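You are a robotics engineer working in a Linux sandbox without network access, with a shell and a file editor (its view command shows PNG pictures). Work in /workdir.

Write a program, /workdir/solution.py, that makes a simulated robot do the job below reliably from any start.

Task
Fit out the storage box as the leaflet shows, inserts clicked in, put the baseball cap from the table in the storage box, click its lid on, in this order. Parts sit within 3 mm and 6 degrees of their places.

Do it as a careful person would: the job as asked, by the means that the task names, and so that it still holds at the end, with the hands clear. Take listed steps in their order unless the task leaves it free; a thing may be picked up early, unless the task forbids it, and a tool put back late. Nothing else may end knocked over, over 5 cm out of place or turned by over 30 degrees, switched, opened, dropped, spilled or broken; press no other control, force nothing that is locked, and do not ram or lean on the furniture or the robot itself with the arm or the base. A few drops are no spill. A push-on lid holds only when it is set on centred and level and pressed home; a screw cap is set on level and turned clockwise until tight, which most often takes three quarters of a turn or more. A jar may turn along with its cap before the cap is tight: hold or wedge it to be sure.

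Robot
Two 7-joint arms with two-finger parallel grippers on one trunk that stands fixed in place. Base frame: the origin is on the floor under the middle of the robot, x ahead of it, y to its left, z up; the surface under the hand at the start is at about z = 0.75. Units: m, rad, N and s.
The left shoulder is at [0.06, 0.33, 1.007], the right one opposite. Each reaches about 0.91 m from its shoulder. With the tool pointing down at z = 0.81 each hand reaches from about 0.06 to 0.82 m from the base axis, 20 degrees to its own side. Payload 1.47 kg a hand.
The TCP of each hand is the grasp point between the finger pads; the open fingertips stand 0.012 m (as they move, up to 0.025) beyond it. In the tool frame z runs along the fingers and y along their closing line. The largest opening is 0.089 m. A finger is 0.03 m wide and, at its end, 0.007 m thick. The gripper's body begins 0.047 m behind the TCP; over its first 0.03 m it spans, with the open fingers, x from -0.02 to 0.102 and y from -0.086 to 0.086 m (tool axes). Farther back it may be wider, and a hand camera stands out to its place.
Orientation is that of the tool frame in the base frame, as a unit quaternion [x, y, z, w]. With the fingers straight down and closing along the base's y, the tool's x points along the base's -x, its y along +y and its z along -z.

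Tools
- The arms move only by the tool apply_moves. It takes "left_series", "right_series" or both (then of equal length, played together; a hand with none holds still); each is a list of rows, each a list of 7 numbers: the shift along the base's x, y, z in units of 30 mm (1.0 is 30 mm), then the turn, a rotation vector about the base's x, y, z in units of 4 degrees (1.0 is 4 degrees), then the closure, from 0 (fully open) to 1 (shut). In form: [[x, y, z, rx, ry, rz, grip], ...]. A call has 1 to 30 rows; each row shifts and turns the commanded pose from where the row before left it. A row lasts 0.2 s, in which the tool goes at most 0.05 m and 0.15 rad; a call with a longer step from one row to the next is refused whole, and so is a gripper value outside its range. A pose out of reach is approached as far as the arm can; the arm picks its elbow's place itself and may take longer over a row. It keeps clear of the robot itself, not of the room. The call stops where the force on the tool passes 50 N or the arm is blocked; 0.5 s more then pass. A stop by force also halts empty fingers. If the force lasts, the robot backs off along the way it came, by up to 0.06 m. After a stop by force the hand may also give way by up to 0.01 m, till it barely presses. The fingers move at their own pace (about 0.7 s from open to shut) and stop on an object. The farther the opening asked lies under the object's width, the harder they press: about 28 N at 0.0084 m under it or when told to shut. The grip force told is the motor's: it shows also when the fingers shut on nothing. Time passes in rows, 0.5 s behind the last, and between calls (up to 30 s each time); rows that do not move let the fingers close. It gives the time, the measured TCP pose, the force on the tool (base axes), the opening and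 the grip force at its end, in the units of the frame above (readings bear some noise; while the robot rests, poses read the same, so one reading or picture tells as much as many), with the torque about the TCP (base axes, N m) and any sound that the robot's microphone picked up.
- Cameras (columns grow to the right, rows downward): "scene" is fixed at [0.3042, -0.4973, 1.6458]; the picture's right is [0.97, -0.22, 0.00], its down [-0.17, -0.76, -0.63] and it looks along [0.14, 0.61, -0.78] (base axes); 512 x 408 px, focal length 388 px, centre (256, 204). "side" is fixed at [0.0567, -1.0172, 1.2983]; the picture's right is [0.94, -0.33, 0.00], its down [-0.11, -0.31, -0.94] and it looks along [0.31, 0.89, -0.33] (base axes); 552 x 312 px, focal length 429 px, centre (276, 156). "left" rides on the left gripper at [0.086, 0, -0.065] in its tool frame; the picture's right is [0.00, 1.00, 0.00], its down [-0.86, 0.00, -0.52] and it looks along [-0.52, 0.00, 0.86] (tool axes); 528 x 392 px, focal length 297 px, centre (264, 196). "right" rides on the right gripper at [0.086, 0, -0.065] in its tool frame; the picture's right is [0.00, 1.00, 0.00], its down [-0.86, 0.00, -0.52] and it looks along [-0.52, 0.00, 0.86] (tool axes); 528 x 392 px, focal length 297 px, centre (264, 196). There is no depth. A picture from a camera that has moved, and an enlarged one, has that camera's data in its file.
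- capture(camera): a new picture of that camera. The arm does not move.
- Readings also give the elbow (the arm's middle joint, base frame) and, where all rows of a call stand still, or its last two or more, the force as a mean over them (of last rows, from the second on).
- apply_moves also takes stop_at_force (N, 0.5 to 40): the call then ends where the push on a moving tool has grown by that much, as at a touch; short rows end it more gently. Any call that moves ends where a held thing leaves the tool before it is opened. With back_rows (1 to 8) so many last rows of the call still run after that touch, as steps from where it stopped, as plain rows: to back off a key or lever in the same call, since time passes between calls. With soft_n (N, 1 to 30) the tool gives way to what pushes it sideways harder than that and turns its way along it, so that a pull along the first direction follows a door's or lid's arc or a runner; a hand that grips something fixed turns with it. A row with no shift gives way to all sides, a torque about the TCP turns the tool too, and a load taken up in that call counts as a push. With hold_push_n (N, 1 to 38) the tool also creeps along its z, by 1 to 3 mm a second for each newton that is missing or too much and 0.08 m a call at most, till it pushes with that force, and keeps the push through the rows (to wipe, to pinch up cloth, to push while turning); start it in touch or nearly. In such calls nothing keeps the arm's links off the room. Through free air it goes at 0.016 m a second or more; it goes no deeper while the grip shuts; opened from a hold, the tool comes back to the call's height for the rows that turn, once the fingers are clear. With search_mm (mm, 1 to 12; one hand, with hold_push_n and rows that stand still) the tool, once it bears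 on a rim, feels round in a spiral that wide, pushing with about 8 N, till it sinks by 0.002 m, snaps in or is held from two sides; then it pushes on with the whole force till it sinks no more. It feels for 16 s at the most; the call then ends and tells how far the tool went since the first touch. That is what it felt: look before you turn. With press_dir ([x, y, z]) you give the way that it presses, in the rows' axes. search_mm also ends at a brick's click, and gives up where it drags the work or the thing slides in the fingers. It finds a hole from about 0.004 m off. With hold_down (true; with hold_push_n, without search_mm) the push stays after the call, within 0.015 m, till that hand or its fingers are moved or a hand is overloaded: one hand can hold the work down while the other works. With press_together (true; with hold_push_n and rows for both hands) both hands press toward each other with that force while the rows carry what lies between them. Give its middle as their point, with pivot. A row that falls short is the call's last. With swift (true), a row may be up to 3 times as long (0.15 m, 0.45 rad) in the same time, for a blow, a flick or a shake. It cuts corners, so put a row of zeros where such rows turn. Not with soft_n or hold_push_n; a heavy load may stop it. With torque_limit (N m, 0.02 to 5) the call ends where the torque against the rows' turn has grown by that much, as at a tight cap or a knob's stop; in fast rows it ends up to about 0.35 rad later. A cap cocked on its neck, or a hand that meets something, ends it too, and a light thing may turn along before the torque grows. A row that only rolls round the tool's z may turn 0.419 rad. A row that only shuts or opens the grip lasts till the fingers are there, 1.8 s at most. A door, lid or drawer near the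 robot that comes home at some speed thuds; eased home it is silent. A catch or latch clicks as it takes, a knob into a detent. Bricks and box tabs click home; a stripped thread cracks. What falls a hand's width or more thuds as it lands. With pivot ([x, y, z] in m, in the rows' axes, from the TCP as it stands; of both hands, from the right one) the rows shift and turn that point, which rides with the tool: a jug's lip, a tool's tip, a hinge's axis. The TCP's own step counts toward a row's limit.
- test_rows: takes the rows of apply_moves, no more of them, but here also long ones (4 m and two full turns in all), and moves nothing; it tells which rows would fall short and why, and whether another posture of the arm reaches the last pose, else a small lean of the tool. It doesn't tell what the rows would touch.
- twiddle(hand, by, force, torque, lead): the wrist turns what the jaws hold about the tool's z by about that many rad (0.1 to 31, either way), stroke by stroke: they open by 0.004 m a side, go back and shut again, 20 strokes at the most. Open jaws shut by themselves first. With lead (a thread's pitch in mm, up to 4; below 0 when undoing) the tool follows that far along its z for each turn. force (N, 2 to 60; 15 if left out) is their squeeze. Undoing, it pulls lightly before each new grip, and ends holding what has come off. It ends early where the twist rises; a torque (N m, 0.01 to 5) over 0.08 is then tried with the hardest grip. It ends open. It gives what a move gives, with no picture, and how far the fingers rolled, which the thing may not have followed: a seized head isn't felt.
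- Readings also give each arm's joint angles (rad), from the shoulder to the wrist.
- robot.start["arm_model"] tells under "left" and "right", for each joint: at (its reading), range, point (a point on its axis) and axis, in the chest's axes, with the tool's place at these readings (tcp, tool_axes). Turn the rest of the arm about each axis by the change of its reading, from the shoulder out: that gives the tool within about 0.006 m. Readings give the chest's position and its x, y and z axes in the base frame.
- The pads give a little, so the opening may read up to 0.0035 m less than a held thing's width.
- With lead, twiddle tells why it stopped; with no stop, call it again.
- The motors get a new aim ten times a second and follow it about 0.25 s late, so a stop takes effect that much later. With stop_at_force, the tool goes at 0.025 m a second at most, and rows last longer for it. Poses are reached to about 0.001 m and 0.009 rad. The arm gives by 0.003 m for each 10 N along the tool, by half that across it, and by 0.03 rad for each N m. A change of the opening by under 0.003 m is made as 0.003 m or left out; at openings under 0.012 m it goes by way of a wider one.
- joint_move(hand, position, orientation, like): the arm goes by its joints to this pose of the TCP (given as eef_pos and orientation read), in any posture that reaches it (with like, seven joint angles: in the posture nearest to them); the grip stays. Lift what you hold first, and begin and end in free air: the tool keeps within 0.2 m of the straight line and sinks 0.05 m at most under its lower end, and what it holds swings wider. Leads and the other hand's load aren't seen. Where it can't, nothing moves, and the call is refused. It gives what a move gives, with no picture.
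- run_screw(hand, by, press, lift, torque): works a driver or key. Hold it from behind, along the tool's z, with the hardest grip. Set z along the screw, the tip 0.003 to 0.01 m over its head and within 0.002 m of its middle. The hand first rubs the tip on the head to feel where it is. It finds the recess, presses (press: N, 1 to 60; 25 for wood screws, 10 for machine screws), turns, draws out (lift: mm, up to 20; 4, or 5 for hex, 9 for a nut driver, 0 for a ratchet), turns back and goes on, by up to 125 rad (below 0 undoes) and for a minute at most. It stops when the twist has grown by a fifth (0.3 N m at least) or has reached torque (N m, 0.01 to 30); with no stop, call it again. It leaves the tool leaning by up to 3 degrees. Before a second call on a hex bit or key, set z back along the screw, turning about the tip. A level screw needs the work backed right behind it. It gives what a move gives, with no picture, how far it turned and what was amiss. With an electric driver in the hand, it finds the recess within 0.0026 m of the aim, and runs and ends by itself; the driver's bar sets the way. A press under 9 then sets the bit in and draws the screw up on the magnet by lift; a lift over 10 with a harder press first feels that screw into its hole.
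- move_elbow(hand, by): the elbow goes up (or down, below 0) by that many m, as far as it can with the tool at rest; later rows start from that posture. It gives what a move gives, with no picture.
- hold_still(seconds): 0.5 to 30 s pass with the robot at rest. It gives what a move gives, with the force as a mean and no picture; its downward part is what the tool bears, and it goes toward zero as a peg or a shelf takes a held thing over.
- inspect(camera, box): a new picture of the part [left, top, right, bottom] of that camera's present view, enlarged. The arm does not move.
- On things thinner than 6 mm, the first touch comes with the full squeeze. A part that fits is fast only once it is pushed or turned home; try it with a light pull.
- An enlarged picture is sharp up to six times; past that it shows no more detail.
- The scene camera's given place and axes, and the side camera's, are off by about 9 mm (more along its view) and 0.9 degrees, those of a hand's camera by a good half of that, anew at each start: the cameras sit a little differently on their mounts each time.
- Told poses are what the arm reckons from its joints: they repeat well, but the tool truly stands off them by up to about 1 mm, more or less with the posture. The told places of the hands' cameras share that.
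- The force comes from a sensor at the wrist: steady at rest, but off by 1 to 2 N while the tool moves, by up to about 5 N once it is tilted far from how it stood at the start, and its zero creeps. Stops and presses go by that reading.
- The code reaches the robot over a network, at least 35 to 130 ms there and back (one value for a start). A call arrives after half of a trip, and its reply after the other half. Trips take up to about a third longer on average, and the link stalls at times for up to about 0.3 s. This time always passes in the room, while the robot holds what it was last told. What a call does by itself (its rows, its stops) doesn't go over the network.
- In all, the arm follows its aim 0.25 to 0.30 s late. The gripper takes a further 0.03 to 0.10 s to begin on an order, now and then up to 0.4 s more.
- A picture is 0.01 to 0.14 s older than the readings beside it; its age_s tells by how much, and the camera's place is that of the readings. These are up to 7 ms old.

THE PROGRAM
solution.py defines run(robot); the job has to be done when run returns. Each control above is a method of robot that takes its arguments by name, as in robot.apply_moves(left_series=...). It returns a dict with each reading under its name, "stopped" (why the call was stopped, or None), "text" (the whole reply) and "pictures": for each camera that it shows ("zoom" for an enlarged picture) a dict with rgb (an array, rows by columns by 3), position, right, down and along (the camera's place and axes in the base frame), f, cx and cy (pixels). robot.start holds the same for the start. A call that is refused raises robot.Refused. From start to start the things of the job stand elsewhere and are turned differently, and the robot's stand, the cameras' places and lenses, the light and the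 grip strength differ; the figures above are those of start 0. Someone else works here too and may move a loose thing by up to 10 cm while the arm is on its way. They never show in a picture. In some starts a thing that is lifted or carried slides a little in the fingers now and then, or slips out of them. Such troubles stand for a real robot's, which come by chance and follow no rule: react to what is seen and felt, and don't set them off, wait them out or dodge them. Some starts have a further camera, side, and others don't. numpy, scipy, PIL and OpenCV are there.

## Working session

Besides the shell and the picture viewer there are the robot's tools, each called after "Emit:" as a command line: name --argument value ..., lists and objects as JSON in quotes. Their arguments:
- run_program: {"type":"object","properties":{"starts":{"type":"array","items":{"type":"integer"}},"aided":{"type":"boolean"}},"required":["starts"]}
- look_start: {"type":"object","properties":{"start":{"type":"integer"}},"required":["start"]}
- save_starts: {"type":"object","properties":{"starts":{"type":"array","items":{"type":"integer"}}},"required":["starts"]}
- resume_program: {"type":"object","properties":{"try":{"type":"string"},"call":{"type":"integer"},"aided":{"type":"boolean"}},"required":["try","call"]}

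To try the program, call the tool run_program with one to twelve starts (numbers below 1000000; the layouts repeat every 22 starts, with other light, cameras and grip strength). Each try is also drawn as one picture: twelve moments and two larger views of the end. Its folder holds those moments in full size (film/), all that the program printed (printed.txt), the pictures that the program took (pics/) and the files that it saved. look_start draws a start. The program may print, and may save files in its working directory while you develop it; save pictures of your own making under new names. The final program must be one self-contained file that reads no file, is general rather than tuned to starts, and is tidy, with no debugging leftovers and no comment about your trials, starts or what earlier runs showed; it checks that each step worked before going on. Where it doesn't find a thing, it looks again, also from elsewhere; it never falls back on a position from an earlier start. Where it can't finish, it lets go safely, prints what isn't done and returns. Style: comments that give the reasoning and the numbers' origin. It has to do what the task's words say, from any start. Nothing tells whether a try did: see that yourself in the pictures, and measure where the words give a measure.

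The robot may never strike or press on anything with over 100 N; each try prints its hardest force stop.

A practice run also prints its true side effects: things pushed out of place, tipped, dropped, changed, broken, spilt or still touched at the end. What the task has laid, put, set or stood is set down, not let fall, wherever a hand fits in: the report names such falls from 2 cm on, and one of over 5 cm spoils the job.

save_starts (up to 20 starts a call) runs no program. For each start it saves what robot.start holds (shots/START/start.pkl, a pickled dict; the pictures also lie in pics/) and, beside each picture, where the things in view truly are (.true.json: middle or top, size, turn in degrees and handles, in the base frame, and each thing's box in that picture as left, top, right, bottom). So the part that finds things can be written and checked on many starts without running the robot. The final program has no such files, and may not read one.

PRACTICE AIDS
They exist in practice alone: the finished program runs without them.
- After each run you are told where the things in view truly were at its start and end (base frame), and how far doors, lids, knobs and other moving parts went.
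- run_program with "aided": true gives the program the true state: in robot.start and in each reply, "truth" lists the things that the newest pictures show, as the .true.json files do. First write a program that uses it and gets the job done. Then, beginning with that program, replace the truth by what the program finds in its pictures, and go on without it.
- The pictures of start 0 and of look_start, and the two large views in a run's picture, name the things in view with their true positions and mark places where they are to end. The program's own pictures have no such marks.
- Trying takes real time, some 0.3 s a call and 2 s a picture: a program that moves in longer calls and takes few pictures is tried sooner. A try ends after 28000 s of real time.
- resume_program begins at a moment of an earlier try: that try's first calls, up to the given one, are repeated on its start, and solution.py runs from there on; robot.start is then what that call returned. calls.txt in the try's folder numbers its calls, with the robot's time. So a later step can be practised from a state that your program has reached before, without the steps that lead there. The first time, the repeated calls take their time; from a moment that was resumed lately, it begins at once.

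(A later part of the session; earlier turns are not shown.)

```bash
cd /workdir && cat src/c_arm.py; cat dev2.py; cat lint.py
```

```text
# ---------------------------------------------------------------- the arms

TRAVEL = TABLE + 0.21         # TCP height at which a held part clears the box's rim even if the move sags by 5 cm
SQUEEZE = 0.010               # asking this much under a thing's width gives the full grip


def hand(facing, lean=0.0):
    """Tool axes with the fingers down and the camera's side towards `facing`; `lean` swings the fingers
    that way, which lifts the camera. At a lean of 31 degrees the camera looks straight down."""
    return turn(UP, facing) @ turn([0, -1, 0], lean) @ np.diag([1.0, -1, -1])


def facing_of(R):
    return bearing(R[:, 1]) + 90


def tips_on(point, R, gap):
    """The tool's pose with the fingertips' lowest edge on a point."""
    return Pose(R, point - R @ [-0.012 if R[2, 0] > 0.1 else 0, 0, tip_depth(gap)])


def step_between(a, b):
    return np.r_[b.t - a.t, Rotation.from_matrix(b.R @ a.R.T).as_rotvec()]


def looking_at(point, distance, facing, slant=0.0):
    """Tool pose whose camera sees the point from that far, slanting outward from straight down."""
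    R = hand(facing, 31.15 + slant)
    return Pose(R, point - R @ MOUNT((0, 0, distance)))


class Chain:
    """An arm's joints, for telling beforehand what it can reach."""

    def __init__(self, start, side):
        model, chest = start["arm_model"][side], np.array(start["chest position"])
        self.at, self.limits = np.array(model["at"]), np.array(model["range"])
        self.points, self.axes = np.array(model["point"]) + chest, unit(model["axis"])
        self.tool = Pose(np.array(model["tool_axes"]).T, np.array(model["tcp"]) + chest)
        self.shoulder = self.points[0]

    def forward(self, angles):
        """The tool's pose, and a point on each joint's axis and its direction."""
        frame, points, axes = Pose(), [], []
        for point, axis, R in zip(self.points, self.axes, Rotation.from_rotvec(self.axes * (angles - self.at)[:, None]).as_matrix()):
            points.append(frame(point))
            axes.append(frame.R @ axis)
            frame = frame * Pose(R, point - R @ point)
        return frame * self.tool, np.array(points), np.array(axes)

    def solve(self, target, seed=None):
        """Joint angles for a pose, 0.1 rad inside the limits, or None. Unless seeded otherwise the arm
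        points at the target with its elbow up."""
        if seed is None:
            wrist = target((0, 0, -0.2))
            azimuth = bearing(wrist - self.shoulder)
            roll = np.radians(wrap(facing_of(target.R) - azimuth))
            seed = [np.radians(azimuth) * np.sign(self.axes[0, 2]), 0.2, 0, 1.3, 0, 1.1, roll * np.sign(self.axes[6] @ -self.tool.R[:, 2])]
        angles = np.array(seed, float)
        for _ in range(40):
            pose, points, axes = self.forward(angles)
            # An error of 1 rad is weighed as 0.3 m.
            error = np.r_[target.t - pose.t, 0.3 * Rotation.from_matrix(target.R @ pose.R.T).as_rotvec()]
            if np.linalg.norm(error) < 0.001:
                return angles
            J = np.r_[np.cross(axes, pose.t - points).T, 0.3 * axes.T]
            step = J.T @ np.linalg.solve(J @ J.T + 3e-4 * np.eye(6), error)
            angles = np.clip(angles + step * min(1, 0.4 / np.abs(step).max()), *(self.limits + [0.1, -0.1]).T)
        return None


class Arm:
    """One arm with its gripper and camera."""

    def __init__(self, robot, side, readings):
        self.robot, self.side, self.readings = robot, side, readings
        self.chain, self.eye = Chain(robot.start, side), Eye()
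        self.closure = 1 - min(1.0, self.gap / 0.0885)
        self.snapped = False
        self.free_force = self.force
        self.missed = []                          # poses that it has failed to get to, not to be planned again

    # ----- readings

    def read(self, name):
        return np.array(self.readings[f"{self.side}_{name}"])

    @property
    def pose(self):
        return Pose(Rotation.from_quat(self.read("orientation")).as_matrix(), self.read("eef_pos"))

    @property
    def gap(self):
        return float(self.read("finger_gap"))

    @property
    def force(self):
        return self.read("ft_force")

    @property
    def stopped(self):
        return self.readings["stopped"]

    @property
    def balked(self):
        # Where the upper arm stands upright or the wrist is straight, the arm takes only very short rows.
        return not self.stopped and "from this posture" in self.readings["text"]

    @property
    def gripping(self):
        # The motor's force shows also on nothing, but only with the fingers shut. Folded cloth is 2 mm thick.
        return self.gap > 0.001 and self.read("grasp_force") > 1.5

    def note(self, reply):
        self.readings.update(reply)
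        heard = " ".join(line for line in reply["text"].splitlines() if line.startswith("heard"))
        self.snapped |= "snap" in heard or "click" in heard
        if "left the tool" in (self.stopped or ""):
            raise Slip(f"what the {self.side} hand held has slipped out")

    def picture(self):
        return self.robot.capture(camera=self.side)["pictures"][self.side]

    def look(self):
        return View(self.picture(), self.eye, self.pose.t, self.gap)

    # ----- reach

    def azimuth(self, point):
        return bearing(point - self.chain.shoulder)

    def roll(self, target):
        """How far the hand is rolled from facing straight away from the shoulder."""
        return wrap(facing_of(target.R) - self.azimuth(target((0, 0, -0.2))))

    def reaches(self, target, ground=None, fold=3.0):
        """Whether the pose can be reached with 15 mm to spare, 20 degrees inside the wrist's range of roll,
        with the elbow folded by less than `fold` (its stop is at 3.16 rad) and the wrist clear of the ground."""
        wrist = target((0, 0, -0.25))
        if abs(self.roll(target)) > 155 or np.linalg.norm(wrist - self.chain.shoulder) > 0.73:
            return False
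        if apart(wrist, self.chain.shoulder * [1, -1, 1]) < 0.19:        # the other arm's upper arm is there
            return False
        if any(apart(target.t, pose.t) < 0.025 and np.linalg.norm(step_between(target, pose)[3:]) < 0.14 for pose in self.missed):
            return False
        spare = 0.015 * heading(self.azimuth(target.t))
        angles = self.chain.solve(target.shifted(spare))
        if angles is None or angles[3] > fold:
            return False
        # The wrist's joint stands 76 mm off the tool's axis, in a housing that has to miss the arm's own foot.
        joint = self.chain.forward(angles)[1][5] - spare
        if joint[2] < TABLE + 0.17 and apart(joint, self.chain.shoulder) < 0.24:
            return False
        return ground is None or ground.depth(joint + lathe([(0.04, -0.06), (0.085, -0.05)], 12), 0.020) < 0

    # ----- moves

    def rows(self, steps):
        """Steps (shift in m, rotation vector in rad) as the robot takes them, 30 to a call."""
        rows = [[*(np.array(step[:3]) / 0.03), *(np.degrees(step[3:]) / 4), self.closure] for step in steps]
        return [{f"{self.side}_series": rows[first:first + 30]} for first in range(0, len(rows), 30)]

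    def play(self, steps, settle=0, **options):
        """Make steps, one a row, and then rest for `settle` rows."""
        for call in self.rows(list(steps) + [np.zeros(6)] * settle):
            self.note(self.robot.apply_moves(**call, **options))
            if self.stopped or self.balked:
                return

    def shift(self, by, pace=0.01, settle=0, **options):
        """Shift in a straight line, `pace` metres a row."""
        goal = self.pose.t + by
        for _ in range(4):
            count = max(1, int(np.ceil(np.linalg.norm(by) / pace)))
            self.play([np.r_[np.divide(by, count), 0, 0, 0]] * count, settle, **options)
            if not self.balked:
                return
            by, pace = goal - self.pose.t, min(pace / 2, 0.002)

    def error_to(self, target):
        return step_between(self.pose, target)

    def line_to(self, target, pace):
        """Poses along a straight line, both ends included. The hand turns about the vertical the way round
        that keeps its roll in range."""
        here = self.pose
        swing = 0.0
        if max(abs(here.R[2, 1]), abs(target.R[2, 1])) < 0.7:
            before, after = (self.roll(p) + self.azimuth(p((0, 0, -0.2))) for p in (here, target))
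            swing = after - before
        rest = Rotation.from_matrix(turn(UP, -swing) @ target.R @ here.R.T).as_rotvec()
        count = int(max(1, np.ceil(np.linalg.norm(target.t - here.t) / pace),
                        np.ceil((np.radians(abs(swing)) + np.linalg.norm(rest)) / min(0.13, 5 * pace))))
        return [Pose(turn(UP, swing * s) @ Rotation.from_rotvec(rest * s).as_matrix() @ here.R, here.t + s * (target.t - here.t))
                for s in np.linspace(0, 1, count + 1)]

    def follow(self, poses, **options):
        self.play(map(step_between, poses, poses[1:]), settle=1, **options)

    def can_follow(self, poses):
        """Whether the arm, from the posture it is in, keeps to these poses."""
        poses = poses[:-2:1 + len(poses) // 28] + poses[-2:]
        reply = self.robot.test_rows(**self.rows(map(step_between, poses, poses[1:]))[0])
        return "short" not in reply["text"]

    def move(self, target, pace=0.03, within=0.003, guard=None):
        """Go straight to a pose through free air, and correct what the readings show to be left over.
        With a guard (N), meeting something ends the move."""
        options = {"stop_at_force": guard} if guard else {}
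        for _ in range(4):
            self.follow(self.line_to(target, pace), **options)
            left = np.linalg.norm(self.error_to(target) * [1, 1, 1, 0.1, 0.1, 0.1])
            if left < within or self.stopped and (guard or left > 0.02):
                break
            if self.balked:
                pace = min(pace / 2, 0.002)
        if left > max(2 * within, 0.004):
            self.missed.append(target)
            raise Trouble(f"the {self.side} hand stopped {left / MM:.0f} mm short ({self.stopped or 'out of reach'})")

    def rise(self, height=TRAVEL):
        if self.pose.t[2] < height - 0.005:
            self.shift((height - self.pose.t[2]) * UP, pace=0.02)

    def repose(self, target, seed=None):
        """Go to a pose by the joints, into the posture that Chain.solve finds."""
        angles = self.chain.solve(target, seed)
        if angles is None:
            raise Trouble(f"the {self.side} arm has no posture for a pose it needs")
        self.note(self.robot.joint_move(hand=self.side, position=list(target.t), like=list(angles),
                                        orientation=list(Rotation.from_matrix(target.R).as_quat())))

    def travel(self, target, within=0.003):
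        """Go to a pose, by way of a safe height unless it is close by. Along straight lines the elbow and
        the wrist creep towards their stops, so the long way is made by the joints, into a fresh posture."""
        if apart(target.t, self.pose.t) > 0.04 or np.linalg.norm(self.error_to(target)[3:]) > 0.3:
            self.rise()
            above = Pose(target.R, (*target.t[:2], max(target.t[2], TRAVEL)))
            try:
                self.repose(above)
            except self.robot.Refused:
                self.move(above, within=0.01)
        # Down among the things it goes slowly enough for the robot's own force stop to act in time.
        self.move(target, 0.012 if target.t[2] < min(TRAVEL, self.pose.t[2]) - 0.02 else 0.03, within)

    def open_to(self, gap):
        self.closure = float(np.clip(1 - gap / OPEN_GAP, 0, 1))
        self.play([], settle=1)

    # ----- contact

    def touch(self, depth):
        """Go down slowly till something bears the hand; tells whether that happened within the depth."""
        bottom, self.free_force = self.pose.t[2] - depth, self.force
        for _ in range(5):
            self.shift(min(-0.0005, bottom - self.pose.t[2]) * UP, pace=0.0015, stop_at_force=3)
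            if not self.stopped:
                return False
            # A moving tool's force reading is off by up to 2 N, so the stop is confirmed by a push at rest.
            height = self.pose.t[2]
            self.shift(-0.002 * UP, settle=2)
            if self.force[2] - self.free_force[2] > 1.2:
                self.shift((0.002 - height + self.pose.t[2]) * UP)
                return True
        return False

    def press(self, most, sink=0.004):
        """From a touch, push straight down till something snaps, the force is `most` or the tool has
        sunk that far; then take the load off. The arm gives 0.3 to 0.7 mm a newton and bends outward as
        it does, so each step also takes back what it finds of sideways drift and force."""
        start, sent, give = self.pose, np.zeros(6), 0.0004
        for _ in range(30):
            push = self.force - self.free_force
            if self.snapped or push[2] > most - 1 or start.t[2] - self.pose.t[2] > sink:
                break
            if push[2] > 8:
                give = np.clip((self.pose.t[2] - start.t[2] - sent[2]) / push[2], 0.0002, 0.001)
            step = self.error_to(start)
            step[:2] += 0.0003 * push[:2]
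            step[2] = -min(0.003, (most - push[2]) * give)
            self.play([step])
            if self.stopped:
                return
            sent += step
        self.play([-(sent + self.error_to(start)) / 2] * 2)

# ======== development wrapper
import pickle,traceback,time,builtins
np.set_printoptions(precision=4,suppress=True,linewidth=200)
LIMIT=1700;LOG=[];TRACE=[];STATES={};STACK=[];N=[0];TRUTH={};T=[0.]
def tr(*a): TRACE.append('%4d %6.1f %s%s'%(N[0],T[0],'  '*len(STACK),' '.join(map(str,a))))
def print(*a): tr('PRINT',*a);builtins.print(*a)
def short(x):
    if isinstance(x,Pose): return 'P(%s yaw %.1f tilt %.1f)'%(x.t,x.yaw,x.tilt)
    if isinstance(x,Part): return '%s%s%.2f%s'%(x.kind.__name__,short(x.pose),x.share,' sure'*int(x.sure))
    if isinstance(x,Cap): return 'Cap(%s pinch %s yaw %.0f)'%(x.t,x.pinch,x.yaw)
    if isinstance(x,Arm): return x.side
    if isinstance(x,Grip): return 'Grip(lean %s face %.0f open %.3f seats %s)'%(x.lean,facing_of(x.tool.R),x.opening,x.seats)
    if isinstance(x,type): return x.__name__
    if isinstance(x,(list,tuple)): return '['+' '.join(short(y) for y in x)+']'
    if isinstance(x,float): return '%.4f'%x
    if isinstance(x,(View,Ground,Job)) or callable(x): return '.'
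    return str(x)
class Spy:
    def __init__(s,r): s.r=r;s.start=r.start;s.Refused=r.Refused
    def __getattr__(s,n):
        def f(**k):
            if T[0]>LIMIT: raise RuntimeError('dev time limit')
            N[0]+=1;a=getattr(s.r,n)(**k);T[0]=a.get('time_s',T[0])
            if n not in('capture','inspect','test_rows'):
                h=k.get('hand') or ('left' if 'left_series' in k else 'right');rows=k.get(h+'_series',[])
                o=[l[:160] for l in a['text'].split('\n') if l and not l.startswith(('left_','right_','left j','right j','chest','time','stopped'))]
                tr('.',h[0],n[:5],len(rows),np.array(a[h+'_eef_pos']),'F',np.round(a[h+'_ft_force'],1),'g',a[h+'_finger_gap'],a[h+'_grasp_force'],(a['stopped'] or '')[:110],o or '')
            s.last=a;return a
        return f
def _picture(self):
    a=self.robot.capture(camera=self.side);c=dict(a['pictures'][self.side]);tt=[t for t in a.get('truth') or [] if 'centre' in t]
    LOG.append(dict(c,cam=self.side,tag='/'.join(STACK),call=N[0],read={'truth':tt},last={k:v for k,v in self.readings.items() if k not in('pictures','text','arm_model','truth')},eye=(self.eye.mount.R,self.eye.mount.t,self.eye.white)))
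    ch=[]
    for t in tt:
        key=(t['name'],tuple(t['centre']),t.get('yaw'),t.get('tilt'))
        old=TRUTH.setdefault(t['name'],[])
        if not any(np.linalg.norm(np.subtract(o[1],key[1]))<.0016 and abs((o[2] or 0)-(key[2] or 0))<2 for o in old[-2:]): old.append(key);ch.append('%s %s y%s t%s'%(t['name'][-7:],t['centre'],t.get('yaw'),t.get('tilt',t.get('top_z'))))
    tr('PIC',len(LOG)-1,self.side,'; '.join(ch));return c
Arm.picture=_picture
def spy(cls,n):
    f=getattr(cls,n)
    def g(self,*a,**k):
        tr('>',n,*map(short,a));STACK.append(n)
        try: r=f(self,*a,**k)
        finally: STACK.pop()
        if r is not None and not isinstance(r,(View,Ground)): tr('<',n,short(r))
        return r
    setattr(cls,n,g)
for n,f in list(vars(Job).items()):
    if callable(f) and n not in('__init__','attempt','steps','on_table','arm_near','use','ground','at_seat','note_support','likeliest'): spy(Job,n)
for n in('touch','press','repose'): spy(Arm,n)
def plain(x):
    if isinstance(x,Pose): return ('Pose',x.R.tolist(),x.t.tolist())
    if isinstance(x,Part): return ('Part',x.kind.__name__,plain(x.pose),bool(x.sure))
    if isinstance(x,Cap): return ('Cap',x.outline.tolist(),x.pinch.tolist(),float(x.yaw))
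    if isinstance(x,Arm): return ('Arm',plain(x.eye.mount),x.eye.white.tolist(),x.closure)
    if isinstance(x,type): return ('kind',x.__name__)
    if isinstance(x,np.ndarray): return ('arr',x.tolist())
    if isinstance(x,(list,tuple)): return (type(x).__name__,[plain(y) for y in x])
    return ('v',float(x) if isinstance(x,np.floating) else x)
def rich(p,old=None):
    k=p[0]
    if k=='Pose': return Pose(*p[1:])
    if k=='Part': return Part(globals()[p[1]],rich(p[2]),sure=len(p)>3 and p[3])
    if k=='Cap': return Cap(np.array(p[1]),np.array(p[2]),p[3])
    if k=='Arm': old.eye.mount=rich(p[1]);old.eye.white=np.array(p[2]);old.closure=p[3];return old
    if k=='kind': return globals()[p[1]]
    if k=='arr': return np.array(p[1])
    if k in('list','tuple'): return getattr(builtins,k)(rich(y) for y in p[1])
    return p[1]
RESUME=None
_run=run;_steps=Job.steps;_attempt=Job.attempt
def steps(self):
    s=_steps(self);self.k=0
    if RESUME:
        self.k,N[0],st=RESUME
        for n,p in st.items(): setattr(self,n,rich(p,getattr(self,n,None)))
    return s[self.k:]
def attempt(self,name,*a,**k):
    STATES[self.k]=(self.k,N[0],{n:plain(v) for n,v in vars(self).items() if n not in('robot','let_go','k','arm')});tr('==== step',self.k,name);self.k+=1
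    return _attempt(self,name,*a,**k)
Job.steps=steps;Job.attempt=attempt
def run(robot):
    t0=time.process_time()
    try: _run(Spy(robot))
    except Exception: print(traceback.format_exc()[-900:])
    tr('cpu %.0f'%(time.process_time()-t0))
    open('trace.txt','w').write('\n'.join(TRACE)+'\n');pickle.dump(dict(log=LOG,states=STATES),open('log.pkl','wb'))
import ast,builtins,symtable,sys,re
src=open('solution.py').read();top=symtable.symtable(src,'s','exec')
known={s.get_name() for s in top.get_symbols() if s.is_assigned() or s.is_imported() or s.is_namespace()}|set(dir(builtins));used=set()
def walk(t):
    for s in t.get_symbols():
        if s.is_referenced() and (s.is_global() or t is top):
            used.add(s.get_name())
            if s.get_name() not in known: print('undefined',s.get_name(),t.get_name())
    for c in t.get_children(): walk(c)
walk(top);print('unused',known-used-set(dir(builtins)))
T=ast.parse(src);attrs={n.attr for n in ast.walk(T) if isinstance(n,ast.Attribute) and isinstance(n.ctx,ast.Load)}
defs={n.name for c in ast.walk(T) if isinstance(c,ast.ClassDef) for n in c.body if isinstance(n,ast.FunctionDef)}|{n.attr for n in ast.walk(T) if isinstance(n,ast.Attribute) and isinstance(n.ctx,ast.Store)}
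print('unused attrs',{d for d in defs-attrs if not d.startswith('__')})
cl={t.id for c in ast.walk(T) if isinstance(c,ast.ClassDef) for n in c.body if isinstance(n,ast.Assign) for t in ast.walk(n) if isinstance(t,ast.Name)}
import numpy,cv2;from scipy.spatial.transform import Rotation
lib=set(dir(numpy))|set(dir(cv2))|set(dir(numpy.ndarray))|set(dir(Rotation))|set(dir(list))|set(dir(dict))|set(dir(str))|set(dir(numpy.linalg))
print('unknown attrs',attrs-defs-cl-lib)
```

```bash
cd /workdir && cat src/d_plan.py
```

```text
# ---------------------------------------------------------------- planning grips

@lru_cache(None)
def hand_points(gap):
    """Points all over the fingers, the gripper, its camera and the wrist, in the tool frame."""
    linkage = np.interp(gap, [0.004, 0.040, OPEN_GAP], [0.0586, 0.073, 0.086])
    body = np.array([[[-0.016, -linkage, -0.075], [0.016, linkage, -0.040]],
                     [[-0.037, -0.060, -0.160], [0.037, 0.060, -0.060]],
                     [[-0.057, -0.025, -0.135], [-0.037, 0.025, -0.100]],         # the box on its back
                     [[0.068, -0.018, -0.160], [0.104, 0.018, -0.047]],           # the camera on its stalk
                     [[-0.055, -0.055, -0.300], [0.055, 0.055, -0.160]]])
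    grids = [np.meshgrid(*(np.linspace(a, b, int((b - a) / step) + 2) for a, b in zip(*block)))
             for blocks, step in ((finger_blocks(gap), 0.008), (body, 0.02)) for block in blocks]
    return np.concatenate([np.stack(grid, -1).reshape(-1, 3) for grid in grids])


class Ground:
    """Heights on a grid over the table: of the floor that parts may lie on, and of all that stands on it.
    What clears them where it ends up also clears them on its way straight down."""
    CELL, CORNER, SHAPE = 0.002, np.array([0.0, -0.8]), (900, 560)
    MARGINS = (0.002, 0.005, 0.010, 0.020, 0.040)

    def __init__(self):
        self.floor = np.full(self.SHAPE, TABLE, np.float32)
        self.top = self.floor.copy()
        self.widened = {}

    def cells(self, points):
        cells = np.round((np.asarray(points)[..., :2] - self.CORNER) / self.CELL).astype(np.int32)
        return np.clip(cells, 0, np.array(self.SHAPE[::-1], np.int32) - 1)

    def cover(self, points):
        return cv2.fillConvexPoly(np.zeros(self.SHAPE, np.uint8), cv2.convexHull(self.cells(points)), 1) > 0

    def stand(self, points, top=None):
        """Enter a convex thing, as high all over as its highest point."""
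        cover = self.cover(points)
        self.top[cover] = np.maximum(self.top[cover], points[:, 2].max() if top is None else top)

    def hollow(self, points):
        """Enter a level surface in place of whatever stood there before."""
        self.top[self.cover(points)] = points[:, 2].mean()

    def lay(self, points):
        """Enter a level surface that parts may lie on."""
        self.hollow(points)
        self.floor[self.cover(points)] = points[:, 2].mean()

    def floor_at(self, points):
        return self.floor[tuple(self.cells(points).T[::-1])]

    def in_box(self, points):
        return (self.floor_at(points) == np.float32(TABLE + BOX_FLOOR + PLATE)).any()

    def bears_flat(self, part):
        """Whether a part surely lies level. A picture tells the rest's tilt to 3 degrees and the others' only to 7,
        but mostly a tilt comes from lying half on the board, or on something in the box."""
        tilt = abs(wrap(part.pose.tilt, 180))
        if self.in_box(part.t):
            return part.kind is Rest and tilt < 3
        return self.floor_at(part.corners).max() <= self.floor_at(part.t) and tilt < (6 if part.kind is Rest else 14)

    def depth(self, points, margin):
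        """How far the points would have to rise to clear everything within a margin sideways."""
        if margin not in self.widened:
            size = 2 * round(margin / self.CELL) + 1
            self.widened[margin] = cv2.dilate(self.top, cv2.getStructuringElement(cv2.MORPH_ELLIPSE, (size, size)))
        return (self.widened[margin][tuple(self.cells(points).T[::-1])] - points[:, 2]).max()

    def buried(self, points):
        """How many of the points lie inside something."""
        return (self.top[tuple(self.cells(points).T[::-1])] > points[:, 2]).sum()

    def room(self, points):
        """The widest of the margins by which the points stay clear of everything sideways; 0 if none."""
        return max(takewhile(lambda margin: self.depth(points, margin) < -0.0005, self.MARGINS), default=0.0)

    def over(self, poses, points):
        """A path through the poses' places, raised till the tool's points pass 2 cm over and beside everything.
        It stays as low as that allows, so that what slips out has no great way to fall."""
        heights = np.array([pose.t[2] + self.depth(pose(points), 0.020) + 0.020 for pose in poses])
        heights[[0, -1]] = np.maximum(heights[[0, -1]], [poses[0].t[2], poses[-1].t[2]])
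        # The arm cuts corners, so it climbs a step early, and by 25 mm a step at most.
        steps = np.abs(np.subtract.outer(*[np.arange(len(poses))] * 2))
        heights = (heights - 0.025 * np.maximum(steps - 1, 0)).max(axis=1)
        climb = np.arange(poses[0].t[2], heights[0] - 1e-4, 0.02)
        return [Pose(pose.R, (*pose.t[:2], z)) for pose, z in zip(poses[:1] * len(climb) + poses, np.r_[climb, heights])]

    def stance(self, part):
        """A frame at the part's underside, level for all but a slanting support; its x runs along the part.
        The floor's height is surer than a picture's, unless the part is clearly propped up."""
        if part.kind is Support and part.pose.tilt > 6:
            return part.pose
        floor, underside = self.floor_at(part.pose.t), part.pose.t[2] - (0 if part.kind is Support else part.height / 2)
        return Pose.level(*part.pose.t[:2], floor if underside < floor + 0.003 else underside, part.yaw)


def chart_ground(board, box, cap, parts, fitted):
    """The ground with these things on it; `fitted` is the support's pose once it is in the box."""
    ground = Ground()
    ground.lay(board(BOARD_OUTLINE[0]))
    # The leaflet leans behind the box. It is given a wide berth, since it is not measured.
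    ground.stand(box.t + np.array([[x, y, 0.4] for x in (0.24, 0.6) for y in (-0.17, 0.3)]))
    ground.stand(box(rounded_rectangle(0.113, 0.180, 0.050, BOX_RIM)[0]))
    for inset, z in ((0.0, 0.075), (0.0035, 0.050), (0.007, 0.027)):          # its walls taper
        ground.hollow(box(rounded_rectangle(0.105 - inset, 0.172 - inset, 0.040, z)[0]))
    ground.lay(box(rounded_rectangle(0.094, 0.161, 0.040, BOX_FLOOR + PLATE)[0]))
    if fitted is not None:
        for rib, k in product(RIBS, range(14)):
            ground.stand(fitted(np.r_[rib[k:k + 2] - [0.002, 0, 0], rib[k:k + 2] + [0.002, 0, 0]]))
        for centre in SOCKETS:
            ground.stand(fitted(circle(0.0137, SOCKET_TOP, centre)[0]))
        for centre in RING_PEGS + [(x, REST_SEAT[1]) for x in (-0.022, 0.022)]:
            ground.stand(fitted(circle(0.005, 0.0165, centre)[0]))
    if cap is not None:
        ground.stand(cap.outline, TABLE + 0.06)
    for part in parts:
        ground.stand(part.corners)
    return ground


class Grip:
    """One way to take a part, in the frame of its stance. The fingers' lowest corner is `clear` above the
    underside, the middle of their tips `ahead` of the point `at`. They come down `spare` wider than needed
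    and `short` of their place, and go the rest of the way level.
    seats: the part can go into the box like this. put: the hand's axes for setting it down, facing x."""

    def __init__(self, part, facing, lean, clear, ahead=0.0, at=(0, 0), width=None, spare=0.016, short=0.0,
                 seats=False, put=None, cost=0.0):
        self.lean, self.short, self.seats, self.cost = lean, short, seats, cost + (spare < 0.01) + 100 * short
        self.put = hand(0, lean) if put is None else put
        self.width = round(width or part.kind.width, 3)
        self.opening = self.width + spare
        R = hand(facing, lean)
        lowest = (block_corners(finger_blocks(self.width)) @ R[2]).min()
        reach = ahead - tip_depth(self.width) * np.sin(np.radians(lean))
        self.tool = Pose(R, reach * heading(facing) + [*at, clear - lowest])
        self.lowered = self.tool.shifted(-short * heading(facing))
        if part.kind is Support:
            inside = Pose()
        else:
            inside = Pose(turn(UP, facing) if seats else turn(UP, -part.yaw) @ part.pose.R, part.height / 2 * UP)
        self.held = self.tool.inverse() * inside


def proper_grips(part, flat):
    """The ways of taking a part that seat it or turn it. The leans that seat it keep the camera and the
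    gripper's back off the box's walls: 15 degrees across the box, 25 along it. A quarter turn about the
    closing line raises the end that the hand faces; leaning back by more than 25 degrees would put the
    camera on the table, forward by more than 65 the gripper's back."""
    kind, all_round = part.kind, range(0, 360, 15)
    for spare in (0.016, 0.008):
        grip = partial(Grip, part, spare=spare)
        if kind is Support:
            # By a rib, where its arch is high. The wrist can't roll to face the robot, so in the box the
            # hand faces the ribs' end.
            for x, y, lean in product((-RIB_X, RIB_X), (0.040, 0.025, 0.055), (0, 15)):
                yield grip(90, lean, 0.018, at=(x, y), seats=True, cost=40 * abs(y - 0.04) + lean / 50)
        elif part.lying and kind is Rest:
            # Set down rolled by more than 30 degrees, it topples onto its underside.
            for facing in (0, 180):
                way = np.sign(np.cross(heading(part.yaw + facing), part.pose.R[:, 2])[2])
                yield grip(facing, 0, 0.020, width=2 * Rest.middle, put=turn([way, 0, 0], 42) @ hand(0))
        elif part.lying:
            for facing in (0,) if part.sure else (0, 180):
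                yield grip(facing, -25, *((0.002, 0.003) if kind is Capsule else (0.008, 0.008)), put=hand(0, 65))
        elif part.upside_down and kind is Rest:
            # Held near one end and stood on the other, it keeps the hand high enough to turn it past upright.
            for facing in (0, 180):
                yield grip(facing, -25, 0.003, 0.035, put=hand(0, 85))
        elif part.upside_down and kind is Ring:
            for facing in all_round:
                yield grip(facing, -25, 0.0015, put=hand(0, 65))
        elif part.upside_down:
            # Set down tilted by 50 degrees or more it falls on its side, and which way its top then points is known.
            for facing, lean in product(all_round, (25, 35)):
                yield grip(facing, lean, 0.013, 0.005, put=hand(0, -25), cost=(35 - lean) / 20)
        elif flat and kind is Rest:
            # The higher grip gets the fingers over the board's edge.
            for facing, clear in product((0, 180), (0.003, 0.0095)):
                yield grip(facing, 15, clear, seats=True, cost=200 * clear)
        elif flat:
            # A capsule's lower 13 mm stay free for the socket, which is 9.4 mm deep.
            for facing in all_round:
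                yield grip(facing, 25, *((0.013, 0.005) if kind is Capsule else (0.0015, 0.006)), seats=True)


def rough_grips(part, _):
    """Many more ways, good only for getting a part into the open. Gripped askew, it turns as the fingers shut."""
    kind, leans, spares = part.kind, (-25, -10, 0, 10, 25, 40, 55), (0.016, 0.008)
    if kind is Support:
        for x, y, facing, lean, clear, spare in product((-RIB_X, RIB_X), (0.040, 0.025, 0.055), (90, -90), (0, 15, -15),
                                                        (0.018, 0.030), (*spares, 0.005)):
            yield Grip(part, facing, lean, clear, at=(x, y), spare=spare, cost=40 * abs(y - 0.04) + abs(lean) / 50 + 100 * clear)
        return
    breadth = 2 * kind.middle if kind is Rest and part.lying else kind.width
    between = 0.030 if kind is Rest else 2 * kind.middle          # its length, as far as a finger is wide
    offsets = (0, -0.025, 0.025) if kind is Rest else (0, -0.007, 0.007)
    # The tips have to pass a lying cylinder's axis.
    shares = (0.12, 0.35) if part.lying and kind is not Rest else (0.12, 0.35, 0.6)
    for facing in (0, 15, -15, 180, 165, -165) if kind is Rest else range(0, 360, 15):
        along, across = np.abs(heading(facing)[:2]) if part.lying or kind is Rest else (1, 0)
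        # Coming down short gets the fingers under the box's flared wall from outside.
        for lean, offset, share, spare, short in product(leans, offsets, shares, spares, (0, 0.025)):
            for ahead in {lean / 4 * MM + offset, min(0, lean / 4 * MM) + min(0, offset)}:
                # A rest that has caught on a peg would turn the whole box with it, so askew is the last choice there.
                askew = across * (along + 0.5) * (15 if kind is Rest else 2)
                yield Grip(part, facing, lean, share * part.height, ahead, width=breadth * along + between * across, spare=spare,
                           short=short, cost=5 * share + abs(lean - 15) / 40 + 150 * abs(ahead - lean / 4 * MM) + askew)


def free_grips(arm, part, ground, grips):
    """Those of the grips that the arm can make without touching anything else, best first."""
    stance, rated = ground.stance(part), []
    for grip in grips(part, ground.bears_flat(part)):
        tool = stance * grip.lowered
        if not (grip.short and ground.in_box(part.t)):
            room = ground.room(tool(np.r_[hand_points(grip.opening), hand_points(grip.width)]))
            if room:
                rated.append((grip.cost + 0.008 / room + abs(arm.roll(tool)) / 120, grip, tool))
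    for _, grip, tool in sorted(rated, key=lambda r: r[0]):
        if arm.reaches(tool, ground) and arm.reaches(Pose(tool.R, (*tool.t[:2], TRAVEL))):
            yield grip


def free_drag(arm, part, ground):
    """Where no grip fits, the shut fingertips may still get onto a part and draw it to where one does.
    Gives the point to touch, the tool's axes and the shift, or None."""
    stance = ground.stance(part)
    core = part.kind.corners * (1 - 0.003 / part.kind.corners.max(axis=0))          # what it only grazes will guide it
    body = part.pose(np.r_[core, 0.7 * core, 0.4 * core]) * [1, 1, 0] + (stance.t[2] + 0.004) * UP
    points = [stance((x, 0, part.height)) for x in ((0, -0.02, 0.02) if part.kind is Rest else (0,))]
    ways = [heading(direction) for direction in range(0, 360, 30)]
    for distance in (0.01, 0.02, 0.03, 0.045, 0.06, 0.08, 0.10, 0.125, 0.15, 0.18):
        # It may be touching something now, but must not be drawn into more.
        ways = [way for way in ways if ground.buried(body + distance * way) <= ground.buried(body)]
        for way in ways:
            by = distance * way
            if ground.buried(body + by):
                continue
            hands = (hand(facing, lean) for lean in (0, 15, 30, 45) for facing in range(0, 360, 30))
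            tools = ((point, tips_on(point, R, 0)) for R in hands for point in points)
            point, tool = next(((point, tool) for point, tool in tools
                                if all(ground.room(tool(hand_points(0)) + share * by) for share in (0, 0.5, 1)) and arm.reaches(tool, ground)),
                               (None, None))
            if tool and any(free_grips(arm, Part(part.kind, part.pose.shifted(by)), ground, rough_grips)):
                return point, tool.R, by + 0.005 * way
    return None


def settled(part, floor):
    """How a part that is let go in its pose comes to rest on a floor."""
    axis = part.pose.R[:, 2]
    R = axes_from(axis * [1, 1, 0], np.cross(axis, UP)) if part.lying else axes_from(np.sign(axis[2]) * UP, part.pose.R[:, 0])
    return Part(part.kind, Pose(R, (*part.t[:2], floor + (0 if part.kind is Support else part.height / 2))), sure=part.sure)


def free_spot(arm, arms, part, grip, ground, nearest_x):
    """Where to set a part down in the open, so that the next grip stands it up or takes it to the box: the
    tool's pose and the part as it will lie there, or None. The spots lie where both arms (left first) reach."""
    kind, rated = part.kind, []
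    for x, y, roll in product(np.arange(nearest_x, 0.62, 0.03), np.arange(-0.21, 0.22, 0.03),
                              range(-150, 151, 15 if kind is Support else 50)):
        R = turn(UP, arm.azimuth(np.array([x, y, 0])) + roll) @ grip.put @ grip.held.R
        corners = kind.corners @ R.T
        footprint = np.concatenate([share * corners for share in np.linspace(0, 1, 6)]) * [1, 1, 0] + [x, y, 0]
        floors = ground.floor_at(np.r_[footprint, corners + 0.012 * unit(corners) + [x, y, 0]])
        # Small parts need a level floor; the support may lie over the board's edge.
        if kind is not Support and np.ptp(floors) > 0.001 or ground.in_box(footprint):
            continue
        room = ground.room(footprint + (floors.max() + 0.002) * UP)
        if room > 0.005:
            pose = Pose(R, (x, y, floors.max() - corners[:, 2].min()))
            rated.append((0.04 / room + 8 * np.hypot(x - 0.47, y) + abs(roll) / 120, pose, floors.max()))
    for _, pose, floor in sorted(rated, key=lambda r: r[0])[:300]:
        tool, after = pose * grip.held.inverse(), settled(Part(kind, pose, sure=part.sure), floor)
        if ground.room(tool(hand_points(grip.opening))) > 0.002 and arm.reaches(tool, ground):
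            if any(any(free_grips(other, after, ground, proper_grips)) for other in arms[:1 + after.lying]):
                return tool, after
    return None


# The lid has no handle and is wider than the jaws. It is pinched flat at its near left corner, where
# that stands out over the table's edge. It is hollow and would droop between flat pads. With its skirt
# behind the pads, which end 42 mm from the tips, the lower finger curls up into the hollow and holds it
# within 10 degrees of level, and it can't slide out.
LID_PINCH, LID_GAP = 0.051, 0.012
LID_CARRY = TABLE + 0.23      # its far corner, 0.38 m out, clears the rim even if it droops by twice as much
LID_SEAT = 0.093              # its lower edge above the table when it lies on the box
# That hold only lets go downward, so the lid is laid on the long rims with the pinched end standing out
# by the finger's length, and slid home along them.
LID_OUT = 0.066
LID_LAID = Pose.level(0, -LID_OUT, LID_SEAT)
SIDEWAYS = np.array([-1.3, 1.1, 0.05, 1.15, 1.4, 1.7, -0.7])      # the left arm's posture for a level hand there


def lid_grip(angle):
    """The tool in the lid's frame, its fingers level and turned that far from the lid's length towards the robot's right."""
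    half_x, half_y, radius = LID_SIZE
    along = heading(90 - angle)
    corner = np.array([radius - half_x, radius - half_y, LID_TOP / 2])
    return Pose(np.c_[np.cross(UP, along), UP, along], corner + (LID_PINCH - radius - tip_depth(LID_GAP)) * along)


def plan_lid(arm, lid, box, edge, nearest_x):
    """Where to slide the lid, and the grip on it, so that the arm is neither stretched at the table's edge
    nor folded up at the box. Nearer than nearest_x it would stand out over the table's near edge as well,
    and tip; farther than the box it would come near the leaflet."""
    rated = []
    if abs(wrap(lid.yaw + 90)) > 8:
        lid = Pose.level(*lid.t, -90)
    slides = [x - lid.t[0] for x in [lid.t[0], *np.arange(nearest_x, box.t[0], 0.03)] if x > nearest_x - 0.01]
    for angle, slide in product(range(15, 76, 5), slides):
        grip = lid_grip(angle)
        low = (lid * grip)(hand_points(0.045))
        outward = edge + 0.008 - low[low[:, 2] < TABLE + 0.004, 1].min()
        place = lid.shifted([slide, max(outward, min(0, edge - 0.04 - lid.t[1])), 0])
        if place.t[1] > edge - 0.035:            # it would tip off
            continue
        pick, put = place * grip, box * LID_LAID * grip
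        back = -pick.R[:, 2]
        if apart(put((0, 0, -0.25)), arm.chain.shoulder) < 0.205:          # the wrist would meet the upper arm
            continue
        for spare in (0.035, 0.015):
            out = spare * heading(arm.azimuth(pick((0, 0, -0.25))))
            postures = [SIDEWAYS]
            for pose in (pick.shifted(out), pick.shifted(0.06 * back + out), pick.shifted((LID_CARRY - TABLE) * UP),
                         put, put.shifted(-0.066 * put.R[:, 2])):
                postures.append(arm.chain.solve(pose, postures[-1]))
                if postures[-1] is None:
                    break
            else:
                folded = max(0, postures[-1][3] - 2.7)
                rated.append((8 * folded + abs(angle - 35) / 40 + 10 * abs(slide) + 0.02 / spare, place, grip))
                break
    if not rated:
        raise Trouble("the arm can't both take the lid where it lies and reach the box with it")
    return min(rated, key=lambda r: r[0])[1:]


def cap_pinch(arm, cap, box, ground):
    """The tool's pose for pinching the cap, with the fingertips as low as they may go; None if there is none.
    The place is the flower, or as near to it as the box's walls leave room for the hand."""
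    rim, outward = rounded_rectangle(0.109, 0.176, 0.047, BOX_RIM)
    nearest = np.linalg.norm((box(rim) - cap.t)[:, :2], axis=1).argmin()
    rim, outward = box(rim[nearest]), box.R @ outward[nearest]
    beyond = (cap.outline - rim) @ outward
    if beyond.min() < -0.025 and beyond.max() > 0.025:
        # It hangs over the wall, and is taken by the ridge that stands above the rim.
        places, facings = [rim + 0.003 * UP], [wrap(bearing(outward) + 90, 180)]
    else:
        away = outward * np.sign(beyond.mean())
        places = [np.r_[cap.pinch[:2], TABLE - 0.01] + distance * away for distance in (0, 0.02, 0.04, 0.06)]
        facings = [wrap(cap.yaw, 180), box.yaw + 90, box.yaw, box.yaw + 180]
    for place, facing, lean in product(places, facings, (25, 35, 45, 10)):
        R = hand(facing, lean)
        tool = Pose(R, place - R @ [0, 0, tip_depth(0)])
        above = tool.shifted((0.005 if place[2] > TABLE else 0.025) * UP)
        if ground.room(above(hand_points(0.06))) and arm.reaches(above):
            return tool
    return None


def way_out(arm, corners, cap, box):
    """The shortest level shift that draws the lifted support out from under the cap and stays off the box."""
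    def hull(points):
        return cv2.convexHull(points[:, :2].astype(np.float32))

    def meets(points, outline):
        return cv2.intersectConvexConvex(hull(points), hull(outline))[0] > 0

    walls = box(rounded_rectangle(0.110, 0.177, 0.050, 0)[0])
    for distance, direction in product(np.arange(0, 0.17, 0.02), range(0, 360, 15)):
        by = distance * heading(direction)
        if not meets(corners + by, cap.outline) and not (distance and meets(np.r_[corners + by / 8, corners + by], walls)):
            if not distance or arm.reaches(arm.pose.shifted(by)):
                return by
    return np.zeros(3)
```

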